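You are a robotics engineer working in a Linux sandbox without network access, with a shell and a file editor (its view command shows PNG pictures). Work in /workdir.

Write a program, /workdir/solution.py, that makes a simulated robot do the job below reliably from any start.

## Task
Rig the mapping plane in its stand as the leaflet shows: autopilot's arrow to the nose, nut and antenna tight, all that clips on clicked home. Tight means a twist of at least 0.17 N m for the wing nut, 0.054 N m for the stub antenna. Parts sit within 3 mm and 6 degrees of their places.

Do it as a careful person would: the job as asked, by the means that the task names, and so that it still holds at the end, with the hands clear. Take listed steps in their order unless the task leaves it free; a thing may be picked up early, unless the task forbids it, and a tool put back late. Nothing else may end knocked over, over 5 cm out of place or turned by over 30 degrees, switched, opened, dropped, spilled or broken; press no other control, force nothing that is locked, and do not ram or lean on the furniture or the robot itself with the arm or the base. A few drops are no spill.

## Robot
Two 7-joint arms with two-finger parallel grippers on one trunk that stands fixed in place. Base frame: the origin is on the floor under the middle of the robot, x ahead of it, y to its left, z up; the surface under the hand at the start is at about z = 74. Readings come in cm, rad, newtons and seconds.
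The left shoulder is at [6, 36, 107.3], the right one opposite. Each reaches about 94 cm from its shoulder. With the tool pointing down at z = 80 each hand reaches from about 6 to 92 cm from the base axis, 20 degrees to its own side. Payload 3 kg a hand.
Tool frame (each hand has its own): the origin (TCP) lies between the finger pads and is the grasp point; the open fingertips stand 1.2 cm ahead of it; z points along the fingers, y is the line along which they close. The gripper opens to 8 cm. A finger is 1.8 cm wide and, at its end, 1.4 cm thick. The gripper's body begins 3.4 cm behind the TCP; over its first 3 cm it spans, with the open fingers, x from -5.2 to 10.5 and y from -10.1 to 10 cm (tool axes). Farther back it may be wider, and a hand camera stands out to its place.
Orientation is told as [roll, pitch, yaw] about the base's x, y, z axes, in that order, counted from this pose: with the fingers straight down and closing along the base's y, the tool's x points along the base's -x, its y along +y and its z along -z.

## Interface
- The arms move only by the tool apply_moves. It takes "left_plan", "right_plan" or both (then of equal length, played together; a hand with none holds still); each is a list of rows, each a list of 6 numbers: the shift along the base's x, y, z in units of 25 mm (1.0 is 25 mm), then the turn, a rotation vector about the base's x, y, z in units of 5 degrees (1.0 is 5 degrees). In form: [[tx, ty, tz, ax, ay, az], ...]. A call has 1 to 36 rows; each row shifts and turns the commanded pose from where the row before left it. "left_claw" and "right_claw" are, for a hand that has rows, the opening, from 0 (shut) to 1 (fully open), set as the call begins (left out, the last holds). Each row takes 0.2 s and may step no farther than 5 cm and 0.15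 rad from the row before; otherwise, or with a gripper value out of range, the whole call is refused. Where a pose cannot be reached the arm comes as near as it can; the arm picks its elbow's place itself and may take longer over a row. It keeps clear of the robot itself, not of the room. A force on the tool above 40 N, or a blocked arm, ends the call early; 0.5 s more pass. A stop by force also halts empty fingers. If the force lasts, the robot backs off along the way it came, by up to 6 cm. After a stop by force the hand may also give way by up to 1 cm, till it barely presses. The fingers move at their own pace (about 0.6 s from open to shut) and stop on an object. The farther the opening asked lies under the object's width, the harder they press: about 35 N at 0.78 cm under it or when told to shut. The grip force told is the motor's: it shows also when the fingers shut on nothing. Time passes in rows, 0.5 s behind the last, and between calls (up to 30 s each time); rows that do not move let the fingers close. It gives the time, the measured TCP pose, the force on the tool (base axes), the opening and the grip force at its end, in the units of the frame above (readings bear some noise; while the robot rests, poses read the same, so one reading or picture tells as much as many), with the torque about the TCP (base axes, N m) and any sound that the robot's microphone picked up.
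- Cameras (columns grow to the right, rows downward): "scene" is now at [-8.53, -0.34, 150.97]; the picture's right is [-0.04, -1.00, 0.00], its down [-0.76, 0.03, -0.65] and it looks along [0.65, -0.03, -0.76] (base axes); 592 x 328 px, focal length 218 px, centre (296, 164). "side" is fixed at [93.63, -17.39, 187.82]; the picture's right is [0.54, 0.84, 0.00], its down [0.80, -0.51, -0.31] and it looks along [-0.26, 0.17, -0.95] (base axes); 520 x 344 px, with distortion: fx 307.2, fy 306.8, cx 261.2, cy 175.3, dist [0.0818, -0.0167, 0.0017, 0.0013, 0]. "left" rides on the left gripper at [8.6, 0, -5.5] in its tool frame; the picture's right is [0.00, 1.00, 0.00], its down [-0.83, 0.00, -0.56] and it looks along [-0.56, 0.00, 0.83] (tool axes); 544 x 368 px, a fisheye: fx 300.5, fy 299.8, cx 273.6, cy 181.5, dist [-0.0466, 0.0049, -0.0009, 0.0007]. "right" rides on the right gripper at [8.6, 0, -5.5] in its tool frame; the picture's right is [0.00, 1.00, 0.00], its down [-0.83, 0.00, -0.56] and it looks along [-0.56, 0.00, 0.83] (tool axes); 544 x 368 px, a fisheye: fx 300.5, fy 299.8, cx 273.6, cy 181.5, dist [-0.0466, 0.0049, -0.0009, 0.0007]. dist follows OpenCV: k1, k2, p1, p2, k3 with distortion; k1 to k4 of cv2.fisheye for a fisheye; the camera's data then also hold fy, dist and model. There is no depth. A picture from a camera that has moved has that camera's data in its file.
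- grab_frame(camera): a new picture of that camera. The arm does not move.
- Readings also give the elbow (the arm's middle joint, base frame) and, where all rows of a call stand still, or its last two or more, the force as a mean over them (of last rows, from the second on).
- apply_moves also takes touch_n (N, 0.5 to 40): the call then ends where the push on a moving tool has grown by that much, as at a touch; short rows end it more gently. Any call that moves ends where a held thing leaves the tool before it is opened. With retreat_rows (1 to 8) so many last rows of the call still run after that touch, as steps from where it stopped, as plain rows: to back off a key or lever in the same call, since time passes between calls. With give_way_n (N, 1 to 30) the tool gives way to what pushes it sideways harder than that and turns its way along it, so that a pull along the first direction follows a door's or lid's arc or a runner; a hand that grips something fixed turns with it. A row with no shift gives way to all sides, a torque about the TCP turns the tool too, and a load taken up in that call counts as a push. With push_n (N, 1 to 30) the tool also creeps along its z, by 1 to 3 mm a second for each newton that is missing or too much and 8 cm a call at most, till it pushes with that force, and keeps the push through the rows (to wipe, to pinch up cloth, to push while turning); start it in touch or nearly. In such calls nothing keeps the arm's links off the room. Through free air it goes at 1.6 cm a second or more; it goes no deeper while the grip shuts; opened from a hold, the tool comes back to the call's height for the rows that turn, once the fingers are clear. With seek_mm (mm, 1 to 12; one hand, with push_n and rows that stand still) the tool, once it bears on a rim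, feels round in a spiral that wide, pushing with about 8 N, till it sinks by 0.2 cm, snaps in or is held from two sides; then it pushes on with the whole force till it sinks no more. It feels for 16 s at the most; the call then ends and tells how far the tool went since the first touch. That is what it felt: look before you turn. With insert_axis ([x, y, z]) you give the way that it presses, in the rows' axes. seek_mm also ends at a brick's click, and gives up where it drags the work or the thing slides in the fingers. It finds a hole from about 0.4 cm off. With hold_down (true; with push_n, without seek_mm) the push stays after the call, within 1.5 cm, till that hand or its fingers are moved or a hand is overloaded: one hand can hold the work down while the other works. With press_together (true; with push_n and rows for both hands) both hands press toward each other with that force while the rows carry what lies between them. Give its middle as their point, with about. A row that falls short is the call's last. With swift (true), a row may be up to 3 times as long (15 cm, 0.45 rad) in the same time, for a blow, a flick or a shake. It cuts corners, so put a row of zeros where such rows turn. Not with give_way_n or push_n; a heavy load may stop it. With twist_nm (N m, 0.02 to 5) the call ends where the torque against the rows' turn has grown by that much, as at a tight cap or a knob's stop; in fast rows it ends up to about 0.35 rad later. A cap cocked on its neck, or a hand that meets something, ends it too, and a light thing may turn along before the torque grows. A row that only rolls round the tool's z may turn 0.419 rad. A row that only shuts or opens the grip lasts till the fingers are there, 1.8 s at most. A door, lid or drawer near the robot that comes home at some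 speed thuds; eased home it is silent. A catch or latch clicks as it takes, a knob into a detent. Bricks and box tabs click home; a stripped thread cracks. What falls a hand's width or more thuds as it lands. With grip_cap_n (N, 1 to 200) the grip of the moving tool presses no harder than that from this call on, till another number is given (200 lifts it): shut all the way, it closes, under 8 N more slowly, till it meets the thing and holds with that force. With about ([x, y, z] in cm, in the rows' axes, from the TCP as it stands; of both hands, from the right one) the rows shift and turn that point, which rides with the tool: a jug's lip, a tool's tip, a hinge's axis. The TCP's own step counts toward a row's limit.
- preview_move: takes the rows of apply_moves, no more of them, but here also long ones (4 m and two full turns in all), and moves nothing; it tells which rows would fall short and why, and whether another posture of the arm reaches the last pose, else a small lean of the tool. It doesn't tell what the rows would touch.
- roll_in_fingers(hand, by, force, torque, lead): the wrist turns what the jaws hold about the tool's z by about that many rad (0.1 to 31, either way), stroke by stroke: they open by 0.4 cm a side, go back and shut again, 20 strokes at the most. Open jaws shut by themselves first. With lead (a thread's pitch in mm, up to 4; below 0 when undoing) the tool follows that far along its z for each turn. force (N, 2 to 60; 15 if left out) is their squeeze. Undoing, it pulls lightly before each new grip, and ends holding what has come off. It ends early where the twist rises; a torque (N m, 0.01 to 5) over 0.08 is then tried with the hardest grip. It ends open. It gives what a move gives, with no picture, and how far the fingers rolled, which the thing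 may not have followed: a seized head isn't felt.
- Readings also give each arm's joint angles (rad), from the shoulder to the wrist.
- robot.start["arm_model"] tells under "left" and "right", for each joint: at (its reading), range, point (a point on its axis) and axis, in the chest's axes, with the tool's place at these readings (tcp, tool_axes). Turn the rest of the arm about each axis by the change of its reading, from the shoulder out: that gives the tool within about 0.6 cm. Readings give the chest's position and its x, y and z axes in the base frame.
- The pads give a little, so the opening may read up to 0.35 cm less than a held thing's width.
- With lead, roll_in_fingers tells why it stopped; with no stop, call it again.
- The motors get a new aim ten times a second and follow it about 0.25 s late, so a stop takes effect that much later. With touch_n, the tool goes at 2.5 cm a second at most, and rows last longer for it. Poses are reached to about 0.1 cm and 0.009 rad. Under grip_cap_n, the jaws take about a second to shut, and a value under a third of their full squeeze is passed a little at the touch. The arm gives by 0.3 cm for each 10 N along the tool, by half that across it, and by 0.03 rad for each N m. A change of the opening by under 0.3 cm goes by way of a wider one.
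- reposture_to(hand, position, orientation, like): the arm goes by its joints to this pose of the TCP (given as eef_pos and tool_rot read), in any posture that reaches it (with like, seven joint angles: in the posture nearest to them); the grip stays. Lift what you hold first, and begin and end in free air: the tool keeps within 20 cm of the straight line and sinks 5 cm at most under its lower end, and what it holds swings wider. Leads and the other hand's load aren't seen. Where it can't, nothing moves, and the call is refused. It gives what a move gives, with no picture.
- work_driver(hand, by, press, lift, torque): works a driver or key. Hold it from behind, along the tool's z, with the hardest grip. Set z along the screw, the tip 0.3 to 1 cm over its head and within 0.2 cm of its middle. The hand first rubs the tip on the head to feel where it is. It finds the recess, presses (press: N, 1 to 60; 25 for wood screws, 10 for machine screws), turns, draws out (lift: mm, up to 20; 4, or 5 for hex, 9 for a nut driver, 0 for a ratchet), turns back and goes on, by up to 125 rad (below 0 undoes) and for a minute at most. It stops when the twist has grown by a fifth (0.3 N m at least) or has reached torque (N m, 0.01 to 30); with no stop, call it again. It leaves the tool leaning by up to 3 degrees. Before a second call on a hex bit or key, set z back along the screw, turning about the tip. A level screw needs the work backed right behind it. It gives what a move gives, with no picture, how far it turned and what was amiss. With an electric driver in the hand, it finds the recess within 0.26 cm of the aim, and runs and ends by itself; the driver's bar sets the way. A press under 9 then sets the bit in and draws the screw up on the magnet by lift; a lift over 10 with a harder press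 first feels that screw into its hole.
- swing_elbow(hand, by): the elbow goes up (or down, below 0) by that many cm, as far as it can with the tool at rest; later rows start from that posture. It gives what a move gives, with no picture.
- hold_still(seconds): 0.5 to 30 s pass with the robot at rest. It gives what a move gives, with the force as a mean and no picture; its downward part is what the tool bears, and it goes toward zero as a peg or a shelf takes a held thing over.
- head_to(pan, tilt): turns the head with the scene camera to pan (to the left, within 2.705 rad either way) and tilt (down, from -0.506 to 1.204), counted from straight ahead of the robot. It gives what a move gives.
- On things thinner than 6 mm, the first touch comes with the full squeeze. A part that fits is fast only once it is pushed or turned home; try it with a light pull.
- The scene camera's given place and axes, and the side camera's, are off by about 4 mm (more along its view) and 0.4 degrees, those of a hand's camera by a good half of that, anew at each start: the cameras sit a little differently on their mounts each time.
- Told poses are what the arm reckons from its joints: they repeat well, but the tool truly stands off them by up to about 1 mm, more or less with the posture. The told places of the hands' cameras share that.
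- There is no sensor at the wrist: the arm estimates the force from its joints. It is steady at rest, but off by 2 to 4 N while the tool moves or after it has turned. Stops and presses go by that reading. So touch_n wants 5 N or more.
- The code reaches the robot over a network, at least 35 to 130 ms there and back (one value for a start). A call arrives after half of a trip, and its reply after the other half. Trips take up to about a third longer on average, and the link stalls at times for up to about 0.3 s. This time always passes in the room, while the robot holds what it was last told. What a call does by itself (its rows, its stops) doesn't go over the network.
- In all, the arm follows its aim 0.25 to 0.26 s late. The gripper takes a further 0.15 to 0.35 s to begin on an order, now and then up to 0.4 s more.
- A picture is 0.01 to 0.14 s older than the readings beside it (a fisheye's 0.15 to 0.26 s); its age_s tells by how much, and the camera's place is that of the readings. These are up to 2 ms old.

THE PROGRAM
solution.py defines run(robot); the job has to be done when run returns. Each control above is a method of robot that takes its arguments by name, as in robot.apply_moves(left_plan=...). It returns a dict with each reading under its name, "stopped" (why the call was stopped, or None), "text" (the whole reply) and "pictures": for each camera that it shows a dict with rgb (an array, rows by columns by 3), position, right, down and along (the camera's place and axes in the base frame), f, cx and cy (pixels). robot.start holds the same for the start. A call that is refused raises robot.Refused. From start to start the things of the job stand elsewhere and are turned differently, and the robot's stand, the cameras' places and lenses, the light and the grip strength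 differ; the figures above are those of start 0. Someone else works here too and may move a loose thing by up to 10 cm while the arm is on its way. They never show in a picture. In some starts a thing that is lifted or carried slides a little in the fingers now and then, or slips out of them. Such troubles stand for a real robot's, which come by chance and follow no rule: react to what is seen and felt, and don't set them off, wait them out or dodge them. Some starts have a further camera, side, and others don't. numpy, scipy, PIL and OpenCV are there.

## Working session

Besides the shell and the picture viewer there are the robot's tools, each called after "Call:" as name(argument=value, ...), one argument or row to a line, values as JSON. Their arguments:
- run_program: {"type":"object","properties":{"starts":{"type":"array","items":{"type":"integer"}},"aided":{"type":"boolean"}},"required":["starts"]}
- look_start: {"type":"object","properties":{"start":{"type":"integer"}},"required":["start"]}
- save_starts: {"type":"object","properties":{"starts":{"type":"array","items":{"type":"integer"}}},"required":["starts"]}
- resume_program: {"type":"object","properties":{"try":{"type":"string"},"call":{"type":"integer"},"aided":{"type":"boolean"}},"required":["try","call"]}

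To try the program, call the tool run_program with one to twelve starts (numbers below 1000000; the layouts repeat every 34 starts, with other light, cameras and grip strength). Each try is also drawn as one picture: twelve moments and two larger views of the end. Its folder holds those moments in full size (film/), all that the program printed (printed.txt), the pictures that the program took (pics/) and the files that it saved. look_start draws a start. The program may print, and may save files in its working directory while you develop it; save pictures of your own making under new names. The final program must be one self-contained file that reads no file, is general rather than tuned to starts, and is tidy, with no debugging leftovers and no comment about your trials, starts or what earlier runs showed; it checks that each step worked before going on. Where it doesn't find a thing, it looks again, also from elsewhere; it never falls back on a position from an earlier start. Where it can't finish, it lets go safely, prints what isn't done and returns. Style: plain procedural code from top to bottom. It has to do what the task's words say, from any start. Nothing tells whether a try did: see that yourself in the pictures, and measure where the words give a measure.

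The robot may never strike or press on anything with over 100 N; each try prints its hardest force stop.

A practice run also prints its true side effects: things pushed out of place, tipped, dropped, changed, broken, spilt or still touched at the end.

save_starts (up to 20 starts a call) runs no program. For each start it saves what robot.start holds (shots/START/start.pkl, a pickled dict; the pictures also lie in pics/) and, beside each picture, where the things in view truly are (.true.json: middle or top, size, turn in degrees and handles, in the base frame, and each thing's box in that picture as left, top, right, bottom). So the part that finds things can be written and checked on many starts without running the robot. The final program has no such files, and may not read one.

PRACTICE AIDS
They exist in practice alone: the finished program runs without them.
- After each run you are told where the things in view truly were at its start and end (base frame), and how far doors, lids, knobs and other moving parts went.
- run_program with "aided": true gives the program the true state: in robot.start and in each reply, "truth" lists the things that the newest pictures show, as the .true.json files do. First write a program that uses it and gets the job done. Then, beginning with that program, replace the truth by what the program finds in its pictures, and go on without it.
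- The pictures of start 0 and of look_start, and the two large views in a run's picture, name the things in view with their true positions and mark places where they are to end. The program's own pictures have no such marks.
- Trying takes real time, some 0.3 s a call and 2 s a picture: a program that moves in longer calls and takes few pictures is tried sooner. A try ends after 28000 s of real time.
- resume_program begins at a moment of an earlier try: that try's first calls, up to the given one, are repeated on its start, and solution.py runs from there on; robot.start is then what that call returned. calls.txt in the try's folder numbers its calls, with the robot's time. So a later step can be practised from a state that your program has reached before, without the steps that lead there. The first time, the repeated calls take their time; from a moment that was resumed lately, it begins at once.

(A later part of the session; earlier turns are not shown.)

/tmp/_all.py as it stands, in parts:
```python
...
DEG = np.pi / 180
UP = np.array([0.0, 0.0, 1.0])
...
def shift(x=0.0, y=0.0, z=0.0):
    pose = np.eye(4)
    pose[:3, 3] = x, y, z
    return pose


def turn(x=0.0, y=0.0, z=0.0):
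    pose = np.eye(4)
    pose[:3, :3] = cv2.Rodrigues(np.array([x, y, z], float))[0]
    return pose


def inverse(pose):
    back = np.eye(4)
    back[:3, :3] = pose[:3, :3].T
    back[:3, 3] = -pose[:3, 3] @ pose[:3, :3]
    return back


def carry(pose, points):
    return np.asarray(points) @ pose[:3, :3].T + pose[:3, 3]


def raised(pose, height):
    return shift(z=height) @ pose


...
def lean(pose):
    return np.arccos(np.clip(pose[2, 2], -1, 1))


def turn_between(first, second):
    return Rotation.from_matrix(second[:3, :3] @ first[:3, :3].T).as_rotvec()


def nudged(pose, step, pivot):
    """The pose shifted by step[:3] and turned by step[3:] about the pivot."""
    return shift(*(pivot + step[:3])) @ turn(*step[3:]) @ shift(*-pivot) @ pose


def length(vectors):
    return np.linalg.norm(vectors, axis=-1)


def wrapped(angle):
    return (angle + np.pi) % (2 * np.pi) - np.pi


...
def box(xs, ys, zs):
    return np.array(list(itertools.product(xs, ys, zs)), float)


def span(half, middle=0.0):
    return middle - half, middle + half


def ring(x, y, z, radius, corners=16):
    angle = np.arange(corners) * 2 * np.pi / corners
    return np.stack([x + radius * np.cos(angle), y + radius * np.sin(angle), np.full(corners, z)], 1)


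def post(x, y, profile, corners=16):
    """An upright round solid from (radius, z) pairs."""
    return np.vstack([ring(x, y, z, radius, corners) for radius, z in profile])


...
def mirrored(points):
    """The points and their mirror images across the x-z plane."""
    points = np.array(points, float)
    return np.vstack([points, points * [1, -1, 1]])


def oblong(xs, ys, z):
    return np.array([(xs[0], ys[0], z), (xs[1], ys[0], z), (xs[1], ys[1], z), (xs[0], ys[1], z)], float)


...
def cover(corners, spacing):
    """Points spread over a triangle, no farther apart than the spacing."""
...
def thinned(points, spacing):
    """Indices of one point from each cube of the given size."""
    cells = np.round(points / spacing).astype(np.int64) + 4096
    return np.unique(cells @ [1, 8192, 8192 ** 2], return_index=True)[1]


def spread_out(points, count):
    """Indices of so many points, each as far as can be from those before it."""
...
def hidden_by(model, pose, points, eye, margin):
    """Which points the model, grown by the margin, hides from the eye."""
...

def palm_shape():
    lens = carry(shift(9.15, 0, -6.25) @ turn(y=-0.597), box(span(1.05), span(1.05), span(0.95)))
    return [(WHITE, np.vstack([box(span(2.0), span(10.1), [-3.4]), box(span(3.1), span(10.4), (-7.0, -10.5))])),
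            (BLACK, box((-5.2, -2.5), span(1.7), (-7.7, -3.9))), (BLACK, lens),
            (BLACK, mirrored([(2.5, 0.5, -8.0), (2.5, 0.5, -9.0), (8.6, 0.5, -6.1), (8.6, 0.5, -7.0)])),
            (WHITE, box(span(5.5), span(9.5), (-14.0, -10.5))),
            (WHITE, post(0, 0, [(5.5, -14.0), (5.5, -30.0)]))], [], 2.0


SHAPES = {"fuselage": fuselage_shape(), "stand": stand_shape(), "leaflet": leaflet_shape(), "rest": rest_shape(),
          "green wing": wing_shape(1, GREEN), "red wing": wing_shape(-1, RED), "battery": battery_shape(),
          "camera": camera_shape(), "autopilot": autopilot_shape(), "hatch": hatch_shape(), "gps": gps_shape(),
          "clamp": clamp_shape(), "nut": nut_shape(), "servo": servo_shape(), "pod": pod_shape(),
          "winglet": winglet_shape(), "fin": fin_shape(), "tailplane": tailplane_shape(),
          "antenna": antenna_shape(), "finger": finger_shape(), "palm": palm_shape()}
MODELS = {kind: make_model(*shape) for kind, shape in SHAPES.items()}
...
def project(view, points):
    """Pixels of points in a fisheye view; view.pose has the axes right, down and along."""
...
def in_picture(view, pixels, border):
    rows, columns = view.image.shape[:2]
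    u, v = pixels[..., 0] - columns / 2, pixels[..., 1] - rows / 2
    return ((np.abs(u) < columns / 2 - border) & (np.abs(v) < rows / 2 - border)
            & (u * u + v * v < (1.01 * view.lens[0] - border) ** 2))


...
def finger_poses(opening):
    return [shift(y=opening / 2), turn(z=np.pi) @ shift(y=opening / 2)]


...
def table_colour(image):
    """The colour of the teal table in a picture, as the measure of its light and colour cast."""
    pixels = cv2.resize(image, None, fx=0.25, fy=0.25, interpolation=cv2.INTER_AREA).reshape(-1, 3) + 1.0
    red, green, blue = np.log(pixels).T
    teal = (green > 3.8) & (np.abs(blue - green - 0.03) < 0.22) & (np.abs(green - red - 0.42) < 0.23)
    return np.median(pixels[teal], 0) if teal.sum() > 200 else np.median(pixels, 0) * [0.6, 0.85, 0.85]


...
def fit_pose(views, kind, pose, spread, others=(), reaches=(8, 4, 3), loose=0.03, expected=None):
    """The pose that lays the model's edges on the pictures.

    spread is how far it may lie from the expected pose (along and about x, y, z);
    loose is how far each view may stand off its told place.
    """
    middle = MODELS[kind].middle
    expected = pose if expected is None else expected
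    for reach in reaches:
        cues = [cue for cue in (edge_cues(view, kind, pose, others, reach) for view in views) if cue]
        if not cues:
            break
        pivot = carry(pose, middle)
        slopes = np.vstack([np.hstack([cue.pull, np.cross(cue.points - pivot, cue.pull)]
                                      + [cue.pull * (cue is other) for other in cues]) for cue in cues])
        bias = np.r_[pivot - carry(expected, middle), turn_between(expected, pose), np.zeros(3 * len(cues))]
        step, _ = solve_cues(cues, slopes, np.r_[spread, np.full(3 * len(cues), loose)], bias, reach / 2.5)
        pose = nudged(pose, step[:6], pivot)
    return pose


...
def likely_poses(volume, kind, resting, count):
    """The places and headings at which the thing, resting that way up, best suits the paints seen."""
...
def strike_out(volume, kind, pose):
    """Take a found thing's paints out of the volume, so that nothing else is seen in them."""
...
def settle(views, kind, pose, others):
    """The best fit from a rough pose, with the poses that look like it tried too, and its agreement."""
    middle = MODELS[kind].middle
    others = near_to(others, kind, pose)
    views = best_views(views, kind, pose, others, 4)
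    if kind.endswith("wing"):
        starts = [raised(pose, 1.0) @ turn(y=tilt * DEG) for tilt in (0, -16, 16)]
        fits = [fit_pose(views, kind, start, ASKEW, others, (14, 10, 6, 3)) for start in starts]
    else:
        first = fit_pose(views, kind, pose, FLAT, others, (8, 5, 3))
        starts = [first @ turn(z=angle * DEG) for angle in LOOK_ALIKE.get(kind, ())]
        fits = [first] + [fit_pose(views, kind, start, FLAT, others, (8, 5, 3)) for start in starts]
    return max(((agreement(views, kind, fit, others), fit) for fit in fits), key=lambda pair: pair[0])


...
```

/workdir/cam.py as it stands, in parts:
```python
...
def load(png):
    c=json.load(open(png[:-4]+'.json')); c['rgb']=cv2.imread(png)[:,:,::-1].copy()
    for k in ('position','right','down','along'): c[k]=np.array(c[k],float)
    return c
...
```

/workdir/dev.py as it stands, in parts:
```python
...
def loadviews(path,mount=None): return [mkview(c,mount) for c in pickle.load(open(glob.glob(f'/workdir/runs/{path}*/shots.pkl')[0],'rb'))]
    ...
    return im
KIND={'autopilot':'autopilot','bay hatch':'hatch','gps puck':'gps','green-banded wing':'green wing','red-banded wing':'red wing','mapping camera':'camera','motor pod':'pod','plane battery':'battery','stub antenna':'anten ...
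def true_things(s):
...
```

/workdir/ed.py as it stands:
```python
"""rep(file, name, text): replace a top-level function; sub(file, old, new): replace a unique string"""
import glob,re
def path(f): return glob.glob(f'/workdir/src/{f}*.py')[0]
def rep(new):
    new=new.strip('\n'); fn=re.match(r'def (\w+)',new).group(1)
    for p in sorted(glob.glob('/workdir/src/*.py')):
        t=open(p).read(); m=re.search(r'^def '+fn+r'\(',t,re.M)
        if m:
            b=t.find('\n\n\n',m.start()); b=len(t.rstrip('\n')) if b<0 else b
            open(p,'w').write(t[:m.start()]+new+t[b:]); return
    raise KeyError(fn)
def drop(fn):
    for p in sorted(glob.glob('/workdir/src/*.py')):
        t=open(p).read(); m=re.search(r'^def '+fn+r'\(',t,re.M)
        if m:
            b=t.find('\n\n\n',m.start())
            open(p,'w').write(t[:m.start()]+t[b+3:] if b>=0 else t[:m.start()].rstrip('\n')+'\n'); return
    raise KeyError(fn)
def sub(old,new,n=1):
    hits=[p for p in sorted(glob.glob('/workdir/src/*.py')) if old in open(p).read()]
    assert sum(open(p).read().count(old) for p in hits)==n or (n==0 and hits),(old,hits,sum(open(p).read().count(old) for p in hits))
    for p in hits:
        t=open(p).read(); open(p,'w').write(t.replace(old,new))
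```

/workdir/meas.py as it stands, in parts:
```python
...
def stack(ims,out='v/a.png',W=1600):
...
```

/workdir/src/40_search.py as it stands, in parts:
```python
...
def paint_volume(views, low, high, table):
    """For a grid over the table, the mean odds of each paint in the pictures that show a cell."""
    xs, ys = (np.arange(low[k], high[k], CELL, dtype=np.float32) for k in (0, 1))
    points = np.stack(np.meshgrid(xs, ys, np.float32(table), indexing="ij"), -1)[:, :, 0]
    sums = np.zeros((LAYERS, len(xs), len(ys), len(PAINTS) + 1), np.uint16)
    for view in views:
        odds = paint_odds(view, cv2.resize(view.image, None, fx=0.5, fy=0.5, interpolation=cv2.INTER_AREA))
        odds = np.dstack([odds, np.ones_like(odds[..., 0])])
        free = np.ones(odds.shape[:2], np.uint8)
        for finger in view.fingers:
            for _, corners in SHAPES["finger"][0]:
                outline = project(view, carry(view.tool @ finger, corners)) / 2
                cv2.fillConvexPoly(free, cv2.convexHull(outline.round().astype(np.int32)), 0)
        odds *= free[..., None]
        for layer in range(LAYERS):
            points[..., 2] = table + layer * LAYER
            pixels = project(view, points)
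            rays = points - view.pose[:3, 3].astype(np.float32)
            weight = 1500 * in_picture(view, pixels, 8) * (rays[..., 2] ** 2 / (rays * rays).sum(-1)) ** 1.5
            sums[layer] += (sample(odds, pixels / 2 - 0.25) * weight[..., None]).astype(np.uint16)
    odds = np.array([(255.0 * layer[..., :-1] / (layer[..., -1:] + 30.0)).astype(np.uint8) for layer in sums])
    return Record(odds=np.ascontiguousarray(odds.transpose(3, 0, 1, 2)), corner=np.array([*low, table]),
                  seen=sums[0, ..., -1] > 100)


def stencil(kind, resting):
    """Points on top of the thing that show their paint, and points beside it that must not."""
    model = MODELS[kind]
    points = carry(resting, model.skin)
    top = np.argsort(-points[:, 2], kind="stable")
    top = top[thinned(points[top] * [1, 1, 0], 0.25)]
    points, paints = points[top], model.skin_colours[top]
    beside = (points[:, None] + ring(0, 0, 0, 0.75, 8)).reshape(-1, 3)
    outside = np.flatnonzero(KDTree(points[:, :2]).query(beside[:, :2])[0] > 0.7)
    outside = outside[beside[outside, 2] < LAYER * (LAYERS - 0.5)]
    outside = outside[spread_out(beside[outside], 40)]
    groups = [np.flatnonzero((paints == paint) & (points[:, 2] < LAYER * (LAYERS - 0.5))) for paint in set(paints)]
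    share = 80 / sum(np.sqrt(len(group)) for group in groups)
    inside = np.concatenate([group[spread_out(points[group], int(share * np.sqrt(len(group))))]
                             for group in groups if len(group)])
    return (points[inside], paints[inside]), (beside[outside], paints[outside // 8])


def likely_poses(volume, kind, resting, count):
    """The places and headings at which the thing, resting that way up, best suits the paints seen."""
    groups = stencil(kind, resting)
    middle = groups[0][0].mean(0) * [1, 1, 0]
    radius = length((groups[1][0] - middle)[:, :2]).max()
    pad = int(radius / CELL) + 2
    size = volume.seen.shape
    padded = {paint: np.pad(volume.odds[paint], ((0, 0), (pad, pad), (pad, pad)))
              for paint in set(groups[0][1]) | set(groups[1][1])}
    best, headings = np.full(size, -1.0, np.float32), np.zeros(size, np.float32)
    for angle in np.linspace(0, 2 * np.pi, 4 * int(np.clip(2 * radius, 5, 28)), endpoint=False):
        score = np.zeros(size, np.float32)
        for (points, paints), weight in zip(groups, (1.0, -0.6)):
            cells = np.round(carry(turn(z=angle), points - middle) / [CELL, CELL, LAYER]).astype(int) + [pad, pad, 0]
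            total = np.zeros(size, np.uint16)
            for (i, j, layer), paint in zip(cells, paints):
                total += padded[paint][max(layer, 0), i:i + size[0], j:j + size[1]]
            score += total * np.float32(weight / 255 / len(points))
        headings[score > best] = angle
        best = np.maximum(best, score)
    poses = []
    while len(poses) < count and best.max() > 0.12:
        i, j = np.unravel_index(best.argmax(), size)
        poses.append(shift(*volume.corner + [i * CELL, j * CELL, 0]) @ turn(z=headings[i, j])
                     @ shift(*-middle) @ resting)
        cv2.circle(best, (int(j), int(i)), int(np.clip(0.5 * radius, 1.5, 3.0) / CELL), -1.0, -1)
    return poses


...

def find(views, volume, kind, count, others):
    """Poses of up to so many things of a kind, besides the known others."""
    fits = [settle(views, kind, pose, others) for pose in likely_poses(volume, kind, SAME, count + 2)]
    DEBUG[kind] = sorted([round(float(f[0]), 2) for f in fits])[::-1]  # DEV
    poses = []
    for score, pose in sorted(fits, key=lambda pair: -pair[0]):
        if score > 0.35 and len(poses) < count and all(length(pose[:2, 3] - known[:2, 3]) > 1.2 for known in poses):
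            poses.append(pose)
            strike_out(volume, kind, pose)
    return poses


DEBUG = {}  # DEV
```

View /workdir/v/a.png

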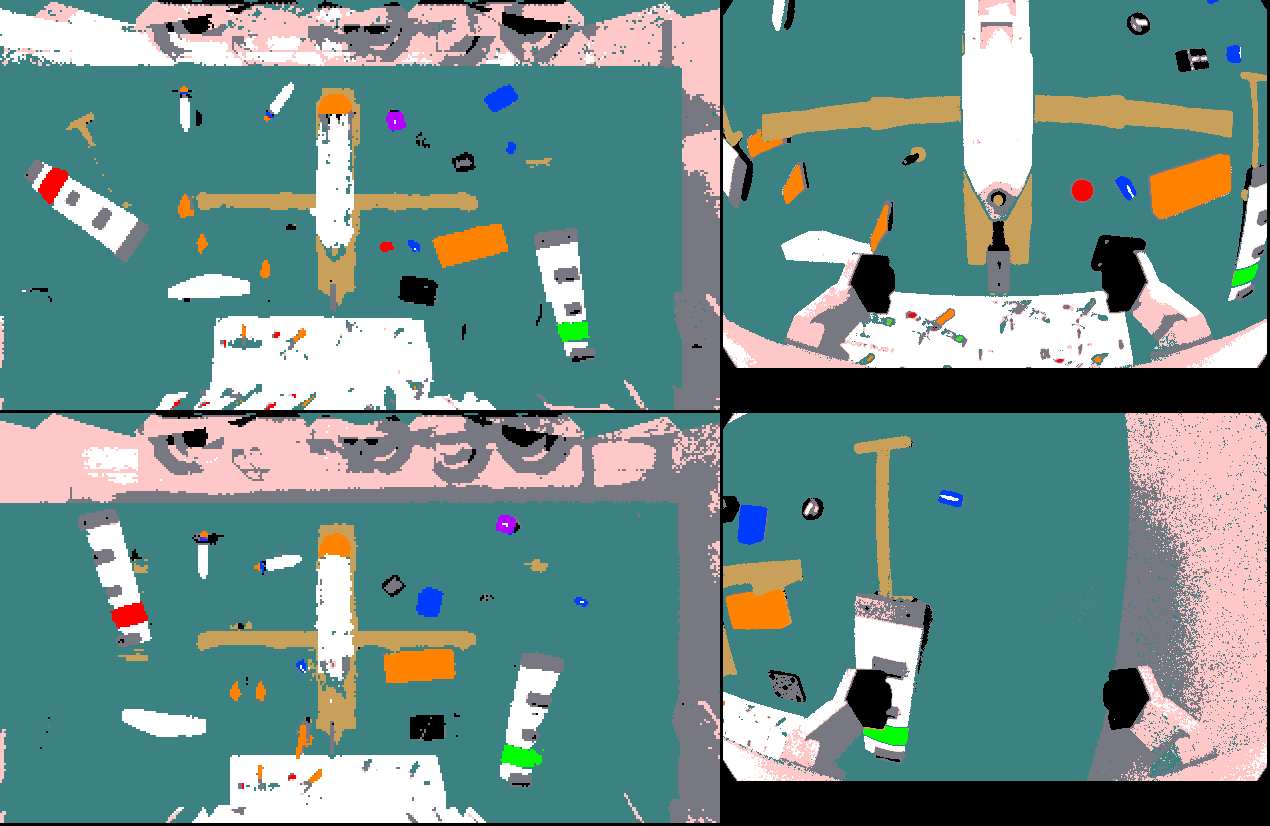

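```bash
cd /workdir && python - <<'E'
from ed import *
rep('''
def stencil(kind, resting):
    """Points just inside the thing that show their paint, and points beside it that must not."""
    model = MODELS[kind]
    points, normals = carry(resting, model.skin), model.skin_normals @ resting[:3, :3].T
    low = points[:, 2] < LAYER * (LAYERS - 0.5) - 0.2
    picks = np.random.default_rng(0).permutation(np.flatnonzero(low & (normals[:, 2] > -0.3)))[:600]
    picks = picks[~hidden_by(model, resting, points[picks] + 0.1 * normals[picks], 1000 * UP, 0)]
    paints = model.skin_colours[picks]
    beside = (points[picks, None] + ring(0, 0, 0, 0.75, 8)).reshape(-1, 3)
    plan = KDTree(points[thinned(points * [1, 1, 0], 0.2), :2])
    outside = np.flatnonzero(plan.query(beside[:, :2])[0] > 0.68)
    outside = outside[spread_out(beside[outside], 40)]
    groups = [picks[paints == paint] for paint in set(paints)]
    share = 80 / sum(len(group) ** 0.7 for group in groups)
    inside = np.concatenate([group[spread_out(points[group], int(share * len(group) ** 0.7))] for group in groups])
    return (points[inside] - 0.2 * normals[inside], model.skin_colours[inside]), (beside[outside], paints[outside // 8])
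''')
sub('''    return Record(odds=np.ascontiguousarray(odds.transpose(3, 0, 1, 2)), corner=np.array([*low, table]),
                  seen=sums[0, ..., -1] > 100)''','''    bare = cv2.morphologyEx((odds[0, ..., TEAL] > 160).astype(np.uint8), cv2.MORPH_OPEN, np.ones((5, 5), np.uint8))
    top = np.zeros_like(bare)
    if bare.any():
        cv2.fillConvexPoly(top, cv2.convexHull(cv2.findNonZero(bare)), 1)
    return Record(odds=np.ascontiguousarray(odds.transpose(3, 0, 1, 2)), corner=np.array([*low, table]), top=top)''')
sub('volume.seen','volume.top',0)
sub('''    poses = []
    while len(poses) < count''','''    poses, best = [], best * volume.top
    while len(poses) < count''')
rep('''
def find(views, volume, kind, count, others):
    """Poses of up to so many things of a kind, besides the known others."""
    fits = []
    for start in likely_poses(volume, kind, SAME, count + 6):
        fits.append(settle(views, kind, start, others))
        fits.sort(key=lambda pair: -pair[0])
        middles = np.array([carry(pose, MODELS[kind].middle) for _, pose in fits])
        fits = [fit for k, fit in enumerate(fits) if (length(middles[:k] - middles[k]) > 0.6 * MODELS[kind].radius).all()]
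        if sum(score > 0.6 for score, _ in fits) >= count:
            break
    DEBUG[kind] = [round(float(f[0]), 2) for f in fits]  # DEV
    poses = [pose for score, pose in fits[:count] if score > 0.35]
    for pose in poses:
        strike_out(volume, kind, pose)
    return poses
''')
E
python t1.py 1 2 3 4 | tr '|' '\n' | grep -E "camera|antenna|servo|rest|nut|winglet"
```

```text
 rest [0.89, 0.74] [60.9 36.7]6.8 [ 53.1 -53.2]26.3 0.2s 
 camera [0.8] 0.06/-179 0.1s 
 winglet [0.8, 0.78] [ 73.1 -19.1]-12.0 [ 67.6 -31.9]4.3 0.3s 
 antenna [0.77] 0.11/-87 0.1s 
 nut [0.9] 0.15/83 0.1s 
 servo [0.8, 0.78] 0.16/1 0.11/-180 0.1s 
 rest [0.75, 0.54, 0.38, 0.08, 0.07] [59.4 35.4]180.0 [ 60.6 -45.6]-0.2 0.4s 
 camera [0.73] 0.15/180 0.1s 
 winglet [0.71, 0.7] [ 75.  -25.1]0.7 [ 75.  -20.2]-0.1 0.3s 
 antenna [0.72] 0.11/155 0.1s 
 nut [0.0, 0.0, 0.0, 0.0] 0.0s 
 servo [0.75, 0.71] 0.10/-179 0.13/1 0.1s 
 rest [0.76, 0.69] [ 55.3 -44.5]157.4 [45.7 40.7]21.5 0.2s 
 camera [0.72] 0.17/-180 0.1s 
 winglet [0.81, 0.77] [ 63.1 -13.8]0.2 [ 62.5 -26.8]-13.8 0.2s 
 antenna [0.79] 0.12/-84 0.1s 
 nut [0.87] 0.14/168 0.1s 
 servo [0.74, 0.65] 0.04/0 0.06/-1 0.1s 
 rest [0.62, 0.07, 0.07, 0.06, 0.06] [ 57.5 -45.2]161.8 0.4s 
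 camera [0.64] 0.14/1 0.1s 
 winglet [0.83, 0.77] [78.3 -8.8]-26.1 [ 66.1 -16.4]23.0 0.2s 
 antenna [0.75] 0.03/141 0.1s 
 nut [0.85] 0.15/70 0.1s 
 servo [0.75, 0.74] 0.10/-179 0.12/-1 0.1s 
```

```bash
cd /workdir && python - <<'E'
import pickle
st=pickle.load(open('shots/0/start.pkl','rb')); m=st['arm_model']; print(m.keys()); print(m['left']); print([j['range'] for j in m['right']['joints']] if 'joints' in m['right'] else m['right']); print([k for k in st])
L=pickle.load(open('runs/005_start0/log.pkl','rb')); print([l['text'] for l in L if l['stopped']][0])
E
```

```text
dict_keys(['left', 'right'])
{'at': [0.1014, -0.18256, 0.06126, 2.22303, 0.01274, 1.10095, 0.15603], 'range': [[-2.86234, 2.86234], [-1.72788, 1.72788], [-2.86234, 2.86234], [0.10472, 3.03687], [-2.86234, 2.86234], [-0.57596, 3.12414], [-3.64774, 2.07694]], 'point': [[6.0, 36.0, 0.0], [6.0, 36.0, 0.0], [0.29, 36.58, 31.08], [8.3, 35.26, 32.57], [45.79, 29.26, 22.53], [45.79, 29.26, 22.53], [54.49, 27.89, 11.83]], 'axis': [[0.0, 0.0, -1.0], [0.1011, 0.9949, 0.0], [0.1806, -0.0184, -0.9834], [0.1608, 0.9869, 0.0111], [-0.8807, 0.1384, 0.4529], [0.1552, 0.9879, -0.0002], [0.0002, 0.0002, 1.0]], 'slides': [False, False, False, False, False, False, False], 'tcp': [54.48, 27.89, 1.83], 'tool_axes': [[-1.0, -0.0002, 0.0002], [-0.0002, 1.0, -0.0002], [-0.0002, -0.0002, -1.0]]}
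{'at': [0.33982, -0.14067, 0.1021, 2.18341, 0.01693, 1.09607, 0.43424], 'range': [[-2.86234, 2.86234], [-1.72788, 1.72788], [-2.86234, 2.86234], [0.10472, 3.03687], [-2.86234, 2.86234], [-0.57596, 3.12414], [-3.64774, 2.07694]], 'point': [[6.0, -36.0, 0.0], [6.0, -36.0, 0.0], [1.82, -37.48, 31.29], [9.2, -33.98, 32.44], [43.58, -17.92, 22.3], [43.58, -17.92, 22.3], [51.59, -14.21, 11.62]], 'axis': [[0.0, 0.0, 1.0], [-0.3333, 0.9428, 0.0], [-0.1322, -0.0467, 0.9901], [-0.4267, 0.9043, -0.0143], [0.808, 0.374, -0.4553], [-0.4197, 0.9077, 0.0008], [0.0015, 0.0016, -1.0]], 'slides': [False, False, False, False, False, False, False], 'tcp': [51.6, -14.19, 1.62], 'tool_axes': [[-1.0, 0.0011, -0.0015], [0.0011, 1.0, 0.0016], [0.0015, 0.0016, -1.0]]}
['stopped', 'text', 'clock', 'left_eef_pos', 'left_tool_rot', 'left_force', 'left_wrist_torque', 'left_gripper_width', 'left_grip_force', 'left_joint angles', 'left_elbow', 'right_eef_pos', 'right_tool_rot', 'right_force', 'right_wrist_torque', 'right_gripper_width', 'right_grip_force', 'right_joint angles', 'right_elbow', 'chest position', 'chest axes', 'head pan, tilt', 'pictures', 'arm_model']
clock: 9.1
left_eef_pos: [40.81, 20.68, 79.03]
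left_tool_rot: [-0.008, -0.002, -0.044]
left_force: [2.6, -0.1, 4.8]
left_wrist_torque: [-0.34, 0.25, -0.19]
left_gripper_width: 0.0
left_grip_force: 0.0
left_joint angles: [0.272, 0.223, 0.11, 2.763, -0.112, 0.154, 0.447]
left_elbow: [20.2, 31.09, 136.3]
right_eef_pos: [51.58, -14.2, 108.9]
right_tool_rot: [0.002, -0.002, -0.002]
right_force: [-1.3, -0.6, 0.6]
right_wrist_torque: [0.04, -0.18, -0.1]
right_gripper_width: 8.0
right_grip_force: 0.1
right_joint angles: [0.34, -0.141, 0.103, 2.183, 0.017, 1.096, 0.435]
right_elbow: [9.2, -33.99, 139.7]
left joints allow a turn about the tool's z of: [4.887, -2.618]
chest position: [-0.0, 0.01, 107.3]
chest axes: [[1.0, -0.0001, 0.0001], [0.0001, 1.0, 0.0], [-0.0001, 0.0, 1.0]]
head pan, tilt: [-0.042, 0.86]
stops so far: 1, the hardest at 40 N
stopped in row 7 (left hand): the force on the tool passed its limit at 40 N (the readings are from after the stop); the commanded pose is now the measured one
```

```bash
cd /workdir && cat > src/50_arms.py <<'E'


# ---------------------------------------------------------------- the arms

HANDS = ("left", "right")
SIDE = {"left": 1, "right": -1}
DOWN = np.diag([-1.0, 1.0, -1.0, 1.0])
WIDEST = 8.0

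# All that is known at the moment: the last readings, what each hand was last told, and the things.
job = Record(robot=None, now={}, arms={}, aim={}, opening={}, mount={}, table=74.0, top=None, things=[])


class Trouble(Exception):
    """A step did not work."""


def call(control, **arguments):
    reply = getattr(job.robot, control)(**arguments)
    job.now.update(reply)
    return reply


def tool_pose(hand):
    pose = shift(*job.now[hand + "_eef_pos"])
    pose[:3, :3] = Rotation.from_euler("xyz", job.now[hand + "_tool_rot"]).as_matrix()
    return pose @ DOWN


def arm_poses(hand, joints):
    """For rows of joint angles: the tool's poses, and a point on each joint's axis with that axis."""
    arm = job.arms[hand]
    poses = np.tile(arm.chest, (len(joints), 1, 1))
    points, axes = np.zeros((2, len(joints), 7, 3))
    for k, (point, axis) in enumerate(zip(arm.points, arm.axes)):
        points[:, k], axes[:, k] = poses[:, :3] @ np.r_[point, 1], poses[:, :3, :3] @ axis
        cross = np.cross(np.eye(3), axis)
        angle = (joints[:, k] - arm.at[k])[:, None, None]
        swing = np.sin(angle) * cross + (1 - np.cos(angle)) * (cross @ cross)
        poses[:, :3] += poses[:, :3, :3] @ swing @ np.c_[np.eye(3), -point]
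    return poses @ arm.tool, points, axes


def solve_arm(hand, tools):
    """Joint angles with the elbow up for each tool pose, and how strained they are (inf: out of reach)."""
    arm, side = job.arms[hand], SIDE[hand]
    tools = np.asarray(tools)
    outward = tools[:, :2, 3] - carry(arm.chest, arm.points[0])[:2]
    bearing = np.arctan2(outward[:, 1], outward[:, 0])
    yaw = np.arctan2(-tools[:, 0, 1] - tools[:, 1, 0], tools[:, 1, 1] - tools[:, 0, 0])
    low, high = arm.ranges[:, 0] + 0.1, arm.ranges[:, 1] - 0.1
    low[3], low[5] = 0.68, 0.15
    middle = (low[6] + high[6]) / 2
    joints = np.tile([0, 0.5, 0, 1.7, 0, 0.95, 0], (len(tools), 1))
    joints[:, 0], joints[:, 6] = -side * bearing, middle + wrapped(side * (yaw - bearing) - middle)
    ease = np.array([1, 1, 0.05, 1, 1, 1, 1])
    for _ in range(14):
        poses, points, axes = arm_poses(hand, joints)
        miss = np.hstack([(tools - poses)[:, :3, 3] / 30,
                          np.cross(poses[:, :3, :3], tools[:, :3, :3], axis=1).sum(2) / 2])
        slopes = np.concatenate([np.cross(axes, poses[:, None, :3, 3] - points) / 30, axes], 2) * ease[:, None]
        step = slopes @ np.linalg.solve(slopes.transpose(0, 2, 1) @ slopes + 0.002 * np.eye(6), miss[..., None])
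        joints = np.clip(joints + np.clip(ease * step[..., 0], -0.4, 0.4), low, high)
    slack = np.minimum(joints - low, high - joints)
    strain = (np.maximum(1 - slack / 0.4, 0) ** 2).sum(1) + 0.3 * joints[:, 4] ** 2
    return joints, np.where(length(miss) < 0.002, strain, np.inf)


def joints_now(hand):
    return np.array(job.now[hand + "_joint angles"], float)


def rows_through(start, goals, pace):
    """Rows of apply_moves that lead through the poses in steps of so many cm."""
    rows = []
    for goal in goals:
        way, twist = goal[:3, 3] - start[:3, 3], turn_between(start, goal)
        count = int(max(length(way) / pace, length(twist) / 0.145)) + 1
        rows += [(np.r_[way / 2.5, twist / (5 * DEG)] / count).tolist()] * count
        start = goal
    return rows


def move(hand, goals, pace=4.5, rest=0, opening=None, **options):
    """Lead the tool through the poses, then rest for so many rows. Gives why it was stopped, or None."""
    start = job.aim[hand]
    rows = rows_through(start, goals, pace) + [[0.0] * 6] * rest
    if opening is not None:
        job.opening[hand] = float(np.clip(opening, 0, WIDEST))
        options[hand + "_claw"] = job.opening[hand] / WIDEST
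    job.aim[hand] = goals[-1] if len(goals) else start
    for first in range(0, len(rows), 36):
        stopped = call("apply_moves", **{hand + "_plan": rows[first:first + 36]}, **options)["stopped"]
        options.pop(hand + "_claw", None)
        if stopped:
            job.aim[hand] = tool_pose(hand)
            if "row's line" in stopped and len(goals) == 1:
                way = goals[0][:3, 3] - start[:3, 3]
                part = (tool_pose(hand)[:3, 3] - start[:3, 3]) @ way / (way @ way + 1e-9)
                job.aim[hand] = nudged(start, part * np.r_[way, turn_between(start, goals[0])], start[:3, 3])
            return stopped
    return None


def move_both(goals, opening):
    plans = {hand + "_plan": rows_through(job.aim[hand], [goals[hand]], 4.5) for hand in HANDS}
    count = max(map(len, plans.values())) + 2
    plans = {name: rows + [[0.0] * 6] * (count - len(rows)) for name, rows in plans.items()}
    stopped = call("apply_moves", **plans, left_claw=opening / WIDEST, right_claw=opening / WIDEST)["stopped"]
    for hand in HANDS:
        job.aim[hand], job.opening[hand] = tool_pose(hand) if stopped else goals[hand], opening


def reposture(hand, tool, joints):
    """Bring the arm back to its usual posture, in free air."""
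    angles = Rotation.from_matrix((tool @ DOWN)[:3, :3]).as_euler("xyz")
    try:
        stopped = call("reposture_to", hand=hand, position=tool[:3, 3].tolist(), orientation=angles.tolist(),
                       like=joints.tolist())["stopped"]
    except job.robot.Refused:
        return
    job.aim[hand] = tool_pose(hand) if stopped else tool


def take_view(hand):
    picture = job.robot.grab_frame(camera=hand)["pictures"][hand]
    tool, told = tool_pose(hand), shift(*picture["position"])
    told[:3, :3] = np.transpose([picture[axis] for axis in ("right", "down", "along")])
    opening = job.now[hand + "_gripper_width"]
    image = np.ascontiguousarray(picture["rgb"], np.uint8)
    return Record(hand=hand, image=image, table=table_colour(image), tool=tool, told=told,
                  pose=tool @ job.mount[hand] if hand in job.mount else told,
                  lens=[float(picture[name]) for name in ("f", "fy", "cx", "cy")] + list(map(float, picture["dist"])),
                  fingers=finger_poses(job.opening[hand] if abs(job.opening[hand] - opening) < 0.12 else opening))
E
cat > src/60_plan.py <<'E'


# ---------------------------------------------------------------- room for the hand

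MAP_CELL, MAP_STEP = 0.15, 0.11
MAP_CORNER, MAP_SIZE = np.array([10.0, -84.0]), (760, 1120)
MARGINS = (0.15, 0.5, 1.0, 1.7)


def shell(solids, spacing):
    """Points on the faces of convex solids."""
    points = np.vstack([cover(corners[face], spacing) for corners in solids for face in ConvexHull(corners).simplices])
    points = np.vstack([*solids, points])
    return points[thinned(points, spacing)].astype(np.float32)


FINGER_POINTS = shell([corners for _, corners in SHAPES["finger"][0]] + [box(span(0.88), (0, 1.4), (0, 1.2))], 0.3)
BODY_POINTS = shell([np.vstack([box(span(2.1), span(10.1), [-3.4]), box(span(3.1), span(10.4), (-6.5, -11.0))]),
                     box((-5.2, -2.5), span(1.7), (-7.7, -3.9)),
                     carry(shift(9.15, 0, -6.25) @ turn(y=-0.6), box(span(1.1), span(1.2), span(1.0))),
                     mirrored([(2.5, 0.6, -8.0), (2.5, 0.6, -9.0), (8.6, 0.6, -6.1), (8.6, 0.6, -7.0)])], 0.7)
WRIST_POINTS = shell([post(0, 0, [(5.5, -11.0), (5.5, -28.0)], 10)], 2.0)
BALL_POINTS = shell([post(0, 0, [(2.5, -6.0), (5.5, -3.5), (6.5, 0), (5.5, 3.5)], 8)], 2.2)


def map_cells(points):
    cells = ((points[..., :2] - MAP_CORNER) / MAP_CELL + 0.5).astype(np.int32)
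    return np.clip(cells[..., 0], 0, MAP_SIZE[0] - 1), np.clip(cells[..., 1], 0, MAP_SIZE[1] - 1)


def height_maps(things):
    """How high the things stand over the table, grown by each of the margins."""
    heights = np.zeros(MAP_SIZE, np.uint8)
    for kind, pose in things:
        points = carry(pose, MODELS[kind].skin)
        steps = np.clip(np.round((points[:, 2] - job.table) / MAP_STEP), 1, 238).astype(np.uint8)
        np.maximum.at(heights, map_cells(points), steps)
    maps = []
    for margin in MARGINS:
        size = 2 * round(margin / MAP_CELL) + 1
        grown = cv2.dilate(heights, cv2.getStructuringElement(cv2.MORPH_ELLIPSE, (size, size)))
        maps.append(grown + (grown > 0) * np.uint8(0.7 * margin / MAP_STEP))
    return maps


def margins_kept(points, maps):
    """For rows of points, how many of the maps all of a row lie above."""
    cells, steps = map_cells(points), (points[..., 2] - job.table) / MAP_STEP
    return sum((steps >= heights[cells]).all(-1).astype(int) for heights in maps)


def placed(poses, points):
    """The points carried by each of the poses."""
    poses = np.asarray(poses, np.float32)
    return np.asarray(points, np.float32) @ poses[:, :3, :3].transpose(0, 2, 1) + poses[:, None, :3, 3]


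def finger_points(opening):
    return np.vstack([carry(finger, FINGER_POINTS) for finger in finger_poses(min(opening, WIDEST))])


def arm_is_clear(hand, tools, joints, maps):
    _, points, _ = arm_poses(hand, joints)
    wrist, forearm = points[:, 4], points[:, 3] - points[:, 4]
    balls = [(wrist + part * forearm)[:, None] + BALL_POINTS for part in (0, 0.2)]
    return margins_kept(np.concatenate(balls + [placed(tools, WRIST_POINTS)], 1), maps[3:]) > 0


def stance_costs(hand, tools, width, maps):
    """How awkward each tool pose is around a thing so wide (inf: no reach or no room), and the joints."""
    tools = np.asarray(tools)
    joints, costs = solve_arm(hand, tools)
    costs[SIDE[hand] * tools[:, 1, 3] < -30] = np.inf
    within = np.flatnonzero(costs < np.inf)
    for some in np.array_split(within, len(within) // 64 + 1):
        if len(some):
            body = placed(tools[some], BODY_POINTS)
            costs[some] += np.take([np.inf, 1.2, 0.3, 0], margins_kept(placed(tools[some], finger_points(width + 0.5)),
                                                                       maps[:3]))
            costs[some] += np.take([np.inf, 1.0, 0.3, 0], margins_kept(body, maps[1:]))
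            clear = arm_is_clear(hand, tools[some], joints[some], maps) & (body[..., 2].min(1) > job.table + 0.4)
            costs[some[~clear]] = np.inf
    return costs, joints


# ---------------------------------------------------------------- grips and seats

def grip(width, floor, x=0.0, y=0.0, angles=(90,), cost=0.0, final=True):
    """Where a part may be held: the fingers close along one of the angles and reach down to the floor.

    A grip that is not final only serves to move the part about the table.
    """
    return Record(width=width, floor=floor, point=np.array([x, y, floor + 0.85]), cost=cost, final=final,
                  angles=[(angle + flip) * DEG for angle in angles for flip in (0, 180)])


ROUND = range(0, 180, 15)
GRIPS = {
    "battery": [grip(3.2, 2.3), grip(5.2, 2.0, angles=[0], final=False)]
    + [grip(3.2, 2.0, x, cost=0.3, final=False) for x in span(1.5)],
    "camera": [grip(3.6, 2.3), grip(3.0, 2.0, angles=[0], final=False)],
    "autopilot": [grip(3.0, 2.3), grip(2.8, 2.0, angles=[0], final=False)],
    "hatch": [grip(5.6, 0.8, x, cost=0.06 * x * x, final=abs(x) < 3) for x in (0, 2.5, -2.5, 5, -5)],
    "gps": [grip(3.2, 0.25, angles=ROUND)],
    "clamp": [grip(5.4, 0.15, x, cost=0.15 * x * x, final=not x) for x in (0, 2, -2)]
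    + [grip(7.6, 0.15, angles=[0], cost=2.5, final=False)],
    "nut": [grip(2.5, 0.3, angles=ROUND)],
    "servo": [grip(1.2, 1.35), grip(2.3, 1.0, angles=[0], cost=0.3, final=False)],
    "pod": [grip(2.4, 1.32, -0.4), grip(2.4, 1.32, -2.4, cost=0.3, final=False)],
    "winglet": [grip(0.5, 2.2, 0.5), grip(0.5, 3.7, 1.4, cost=0.5)],
    "tailplane": [grip(5.0, 0.15, angles=[0])],
    "fin": [grip(0.6, 4.6, 0.7), grip(0.6, 6.2, 1.4, cost=0.5)],
    "antenna": [grip(1.1, 4.1, angles=ROUND)],
}
for wing, way in (("green wing", 1), ("red wing", -1)):
    GRIPS[wing] = [grip(2.3, 1.4, -0.6, way * 9.2), grip(1.9, 1.3, -0.6, way * 16.5, cost=1.0)]
TILTS = np.array([0, 8, -8, 16, -16, 24, -24, 32, -32, 40, -40]) * DEG
PAD_CORNERS = box(span(0.88), [0], (-0.5, 1.2))


def grip_poses(hold, pose):
    """The tool poses that take a thing at this pose by one of its grips."""
    tools = []
    for angle in hold.angles:
        closing = pose[:3, :3] @ [np.cos(angle), np.sin(angle), 0]
        if abs(closing[2]) > 0.35:
            continue
        along = closing * closing[2] - UP
        along /= length(along)
        upright = shift(*carry(pose, hold.point))
        upright[:3, :3] = np.transpose([np.cross(closing, along), closing, along])
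        for tilt in TILTS:
            tool = upright @ turn(y=tilt) @ shift(z=-0.35)
            if lean(pose) < 35 * DEG:
                tool = shift(*pose[:3, 2] * (hold.floor - carry(inverse(pose) @ tool, PAD_CORNERS)[:, 2].min())) @ tool
            lowest = carry(tool, PAD_CORNERS)[:, 2].min() - abs(closing[2]) * (hold.width / 2 + 2)
            tools.append(raised(tool, max(job.table + 0.15 - lowest, 0)))
    return np.array(tools).reshape(-1, 4, 4)


def slant(tools):
    return np.arccos(np.clip(-tools[..., 2, 2], -1, 1))


def carry_plans(kind, pose, goals, maps, goal_maps, final, count=8):
    """Ways to take a thing from its pose to one of the goals, the best first."""
    picks = []
    for hold in GRIPS[kind]:
        tools = grip_poses(hold, pose)
        if final and kind in TWIST:
            tools = tools[np.abs(tools[:, :3, 2] @ pose[:3, 2]) > np.cos(2 * DEG)]
        for hand in HANDS if len(tools) and (hold.final or not final) else ():
            costs, joints = stance_costs(hand, tools, hold.width, maps)
            costs += hold.cost + 1.5 * slant(tools)
            picks.append((hand, hold, *(values[np.argsort(costs)[:min(count, np.isfinite(costs).sum())]]
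                                        for values in (tools, costs, joints))))
    plans = []
    for hand, hold, tools, costs, joints in picks:
        if len(tools):
            ends = (np.asarray(goals) @ inverse(pose) @ tools[:, None]).reshape(-1, 4, 4)
            totals, end_joints = stance_costs(hand, ends, hold.width, goal_maps)
            swing = np.abs(end_joints - np.repeat(joints, len(goals), 0)).max(1)
            totals += np.repeat(costs, len(goals)) + (3.0 if final else 1.0) * slant(ends) ** 2 + 0.1 * swing
            plans += [Record(hand=hand, hold=hold, tool=inverse(pose) @ tools[k // len(goals)],
                             goal=goals[k % len(goals)], cost=totals[k]) for k in np.flatnonzero(totals < np.inf)]
    return sorted(plans, key=lambda plan: plan.cost)


def seat(kind, base, x, y, z, depth, turns=(0,)):
    """A step of the leaflet: the part's place on its base, how deep it goes in, and the turns that look alike."""
    return Record(kind=kind, base=base, place=shift(x, y, z), depth=depth, part=None,
                  turns=[turn(z=angle * DEG) for angle in turns])


EITHER_WAY, ANY_WAY = (0, 180), range(0, 360, 15)
WINGS = (("green wing", 1), ("red wing", -1))
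STEPS = [seat("battery", "fuselage", -15.6, 0, 4.6, 1.6, EITHER_WAY),
         seat("camera", "fuselage", -10.9, 0, 4.6, 1.6, EITHER_WAY),
         seat("autopilot", "fuselage", -7.35, 0, 4.6, 1.6),
         seat("hatch", "fuselage", -12.0, 0, 6.12, 2.4, EITHER_WAY),
         seat("gps", "hatch", 0, 0, 2.4, 0.9, ANY_WAY),
         *[seat(wing, "fuselage", 0, 0, 8.42, 2.1) for wing, _ in WINGS],
         seat("clamp", "fuselage", 0, 0, 9.62, 1.95, EITHER_WAY),
         seat("nut", "fuselage", 0, 0, 10.42, 1.15, ANY_WAY),
         *[seat("servo", wing, -0.6, way * 16.49, 1.1, 1.1, EITHER_WAY) for wing, way in WINGS],
         *[seat("pod", wing, -0.6, way * 9.2, 1.2, 1.0) for wing, way in WINGS],
         *[seat("winglet", wing, -0.6, way * 26.58, 1.3, 0.9) for wing, way in WINGS],
         seat("tailplane", "fuselage", 16.02, 0, 7.85, 2.0),
         seat("fin", "fuselage", 16.02, 0, 8.65, 1.2),
         seat("antenna", "fuselage", 7.8, 0, 8.65, 0.9, ANY_WAY)]
TWIST = {"nut": 0.17, "antenna": 0.054}
E
python - <<'E'
from ed import *
drop('palm_shape'); sub(', "palm": palm_shape()}','}')
sub('''    middle = MODELS[kind].middle
    others = near_to''','''    others = near_to''')
E
cat > /tmp/x.py <<'E'
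import sys; sys.path.insert(0,'/workdir')
from dev import *
M,F=pickle.load(open('m0.pkl','rb')); V=loadviews('004',M); W=dict(pickle.load(open('w0.pkl','rb')))
ims=[]
def show(P,c,half,zs,n=2):
    c0=carry(P,[*c,zs[0]]); d=[length(v.pose[:3,3]-c0)+(0 if in_picture(v,project(v,c0),60) else 100)+30*abs((v.pose[2,3]-c0[2])/length(v.pose[:3,3]-c0)-.85) for v in V]
    for j in np.argsort(d)[:n]:
        v=V[j]; u=project(v,c0).astype(int); r=int(900/length(v.pose[:3,3]-c0)); o=np.maximum(u-r,0); sc=200/r
        im=cv2.resize(gam(v.image[o[1]:o[1]+2*r,o[0]:o[0]+2*r]),None,fx=sc,fy=sc,interpolation=cv2.INTER_CUBIC)
        for z,col in zip(zs,[(255,0,0),(0,255,0),(0,0,255),(255,255,0)]):
            for p in project(v,carry(P,oblong(span(half[0],c[0]),span(half[1],c[1]),z))): cv2.circle(im,tuple(((p-o+.5)*sc).astype(int).tolist()),2,col,-1)
        ims.append(im)
show(F,(-15.6,0),(2.63,1.63),[5.1,4.6,4.1,3.6]); show(F,(-7.35,0),(1.43,1.53),[5.1,4.6,4.1,3.6])
show(W['green wing'],(-.6,16.49),(1.18,.63),[1.6,1.3,1.0,.7]);show(W['red wing'],(-.6,-9.2),(1.83,.83),[1.6,1.3,1.0,.7],1);show(W['green wing'],(-.6,26.58),(2.03,.63),[1.6,1.3,1.0,.7],1)
stack(ims,W=1630)
E
python /tmp/x.py
```

```text
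(no output)
```

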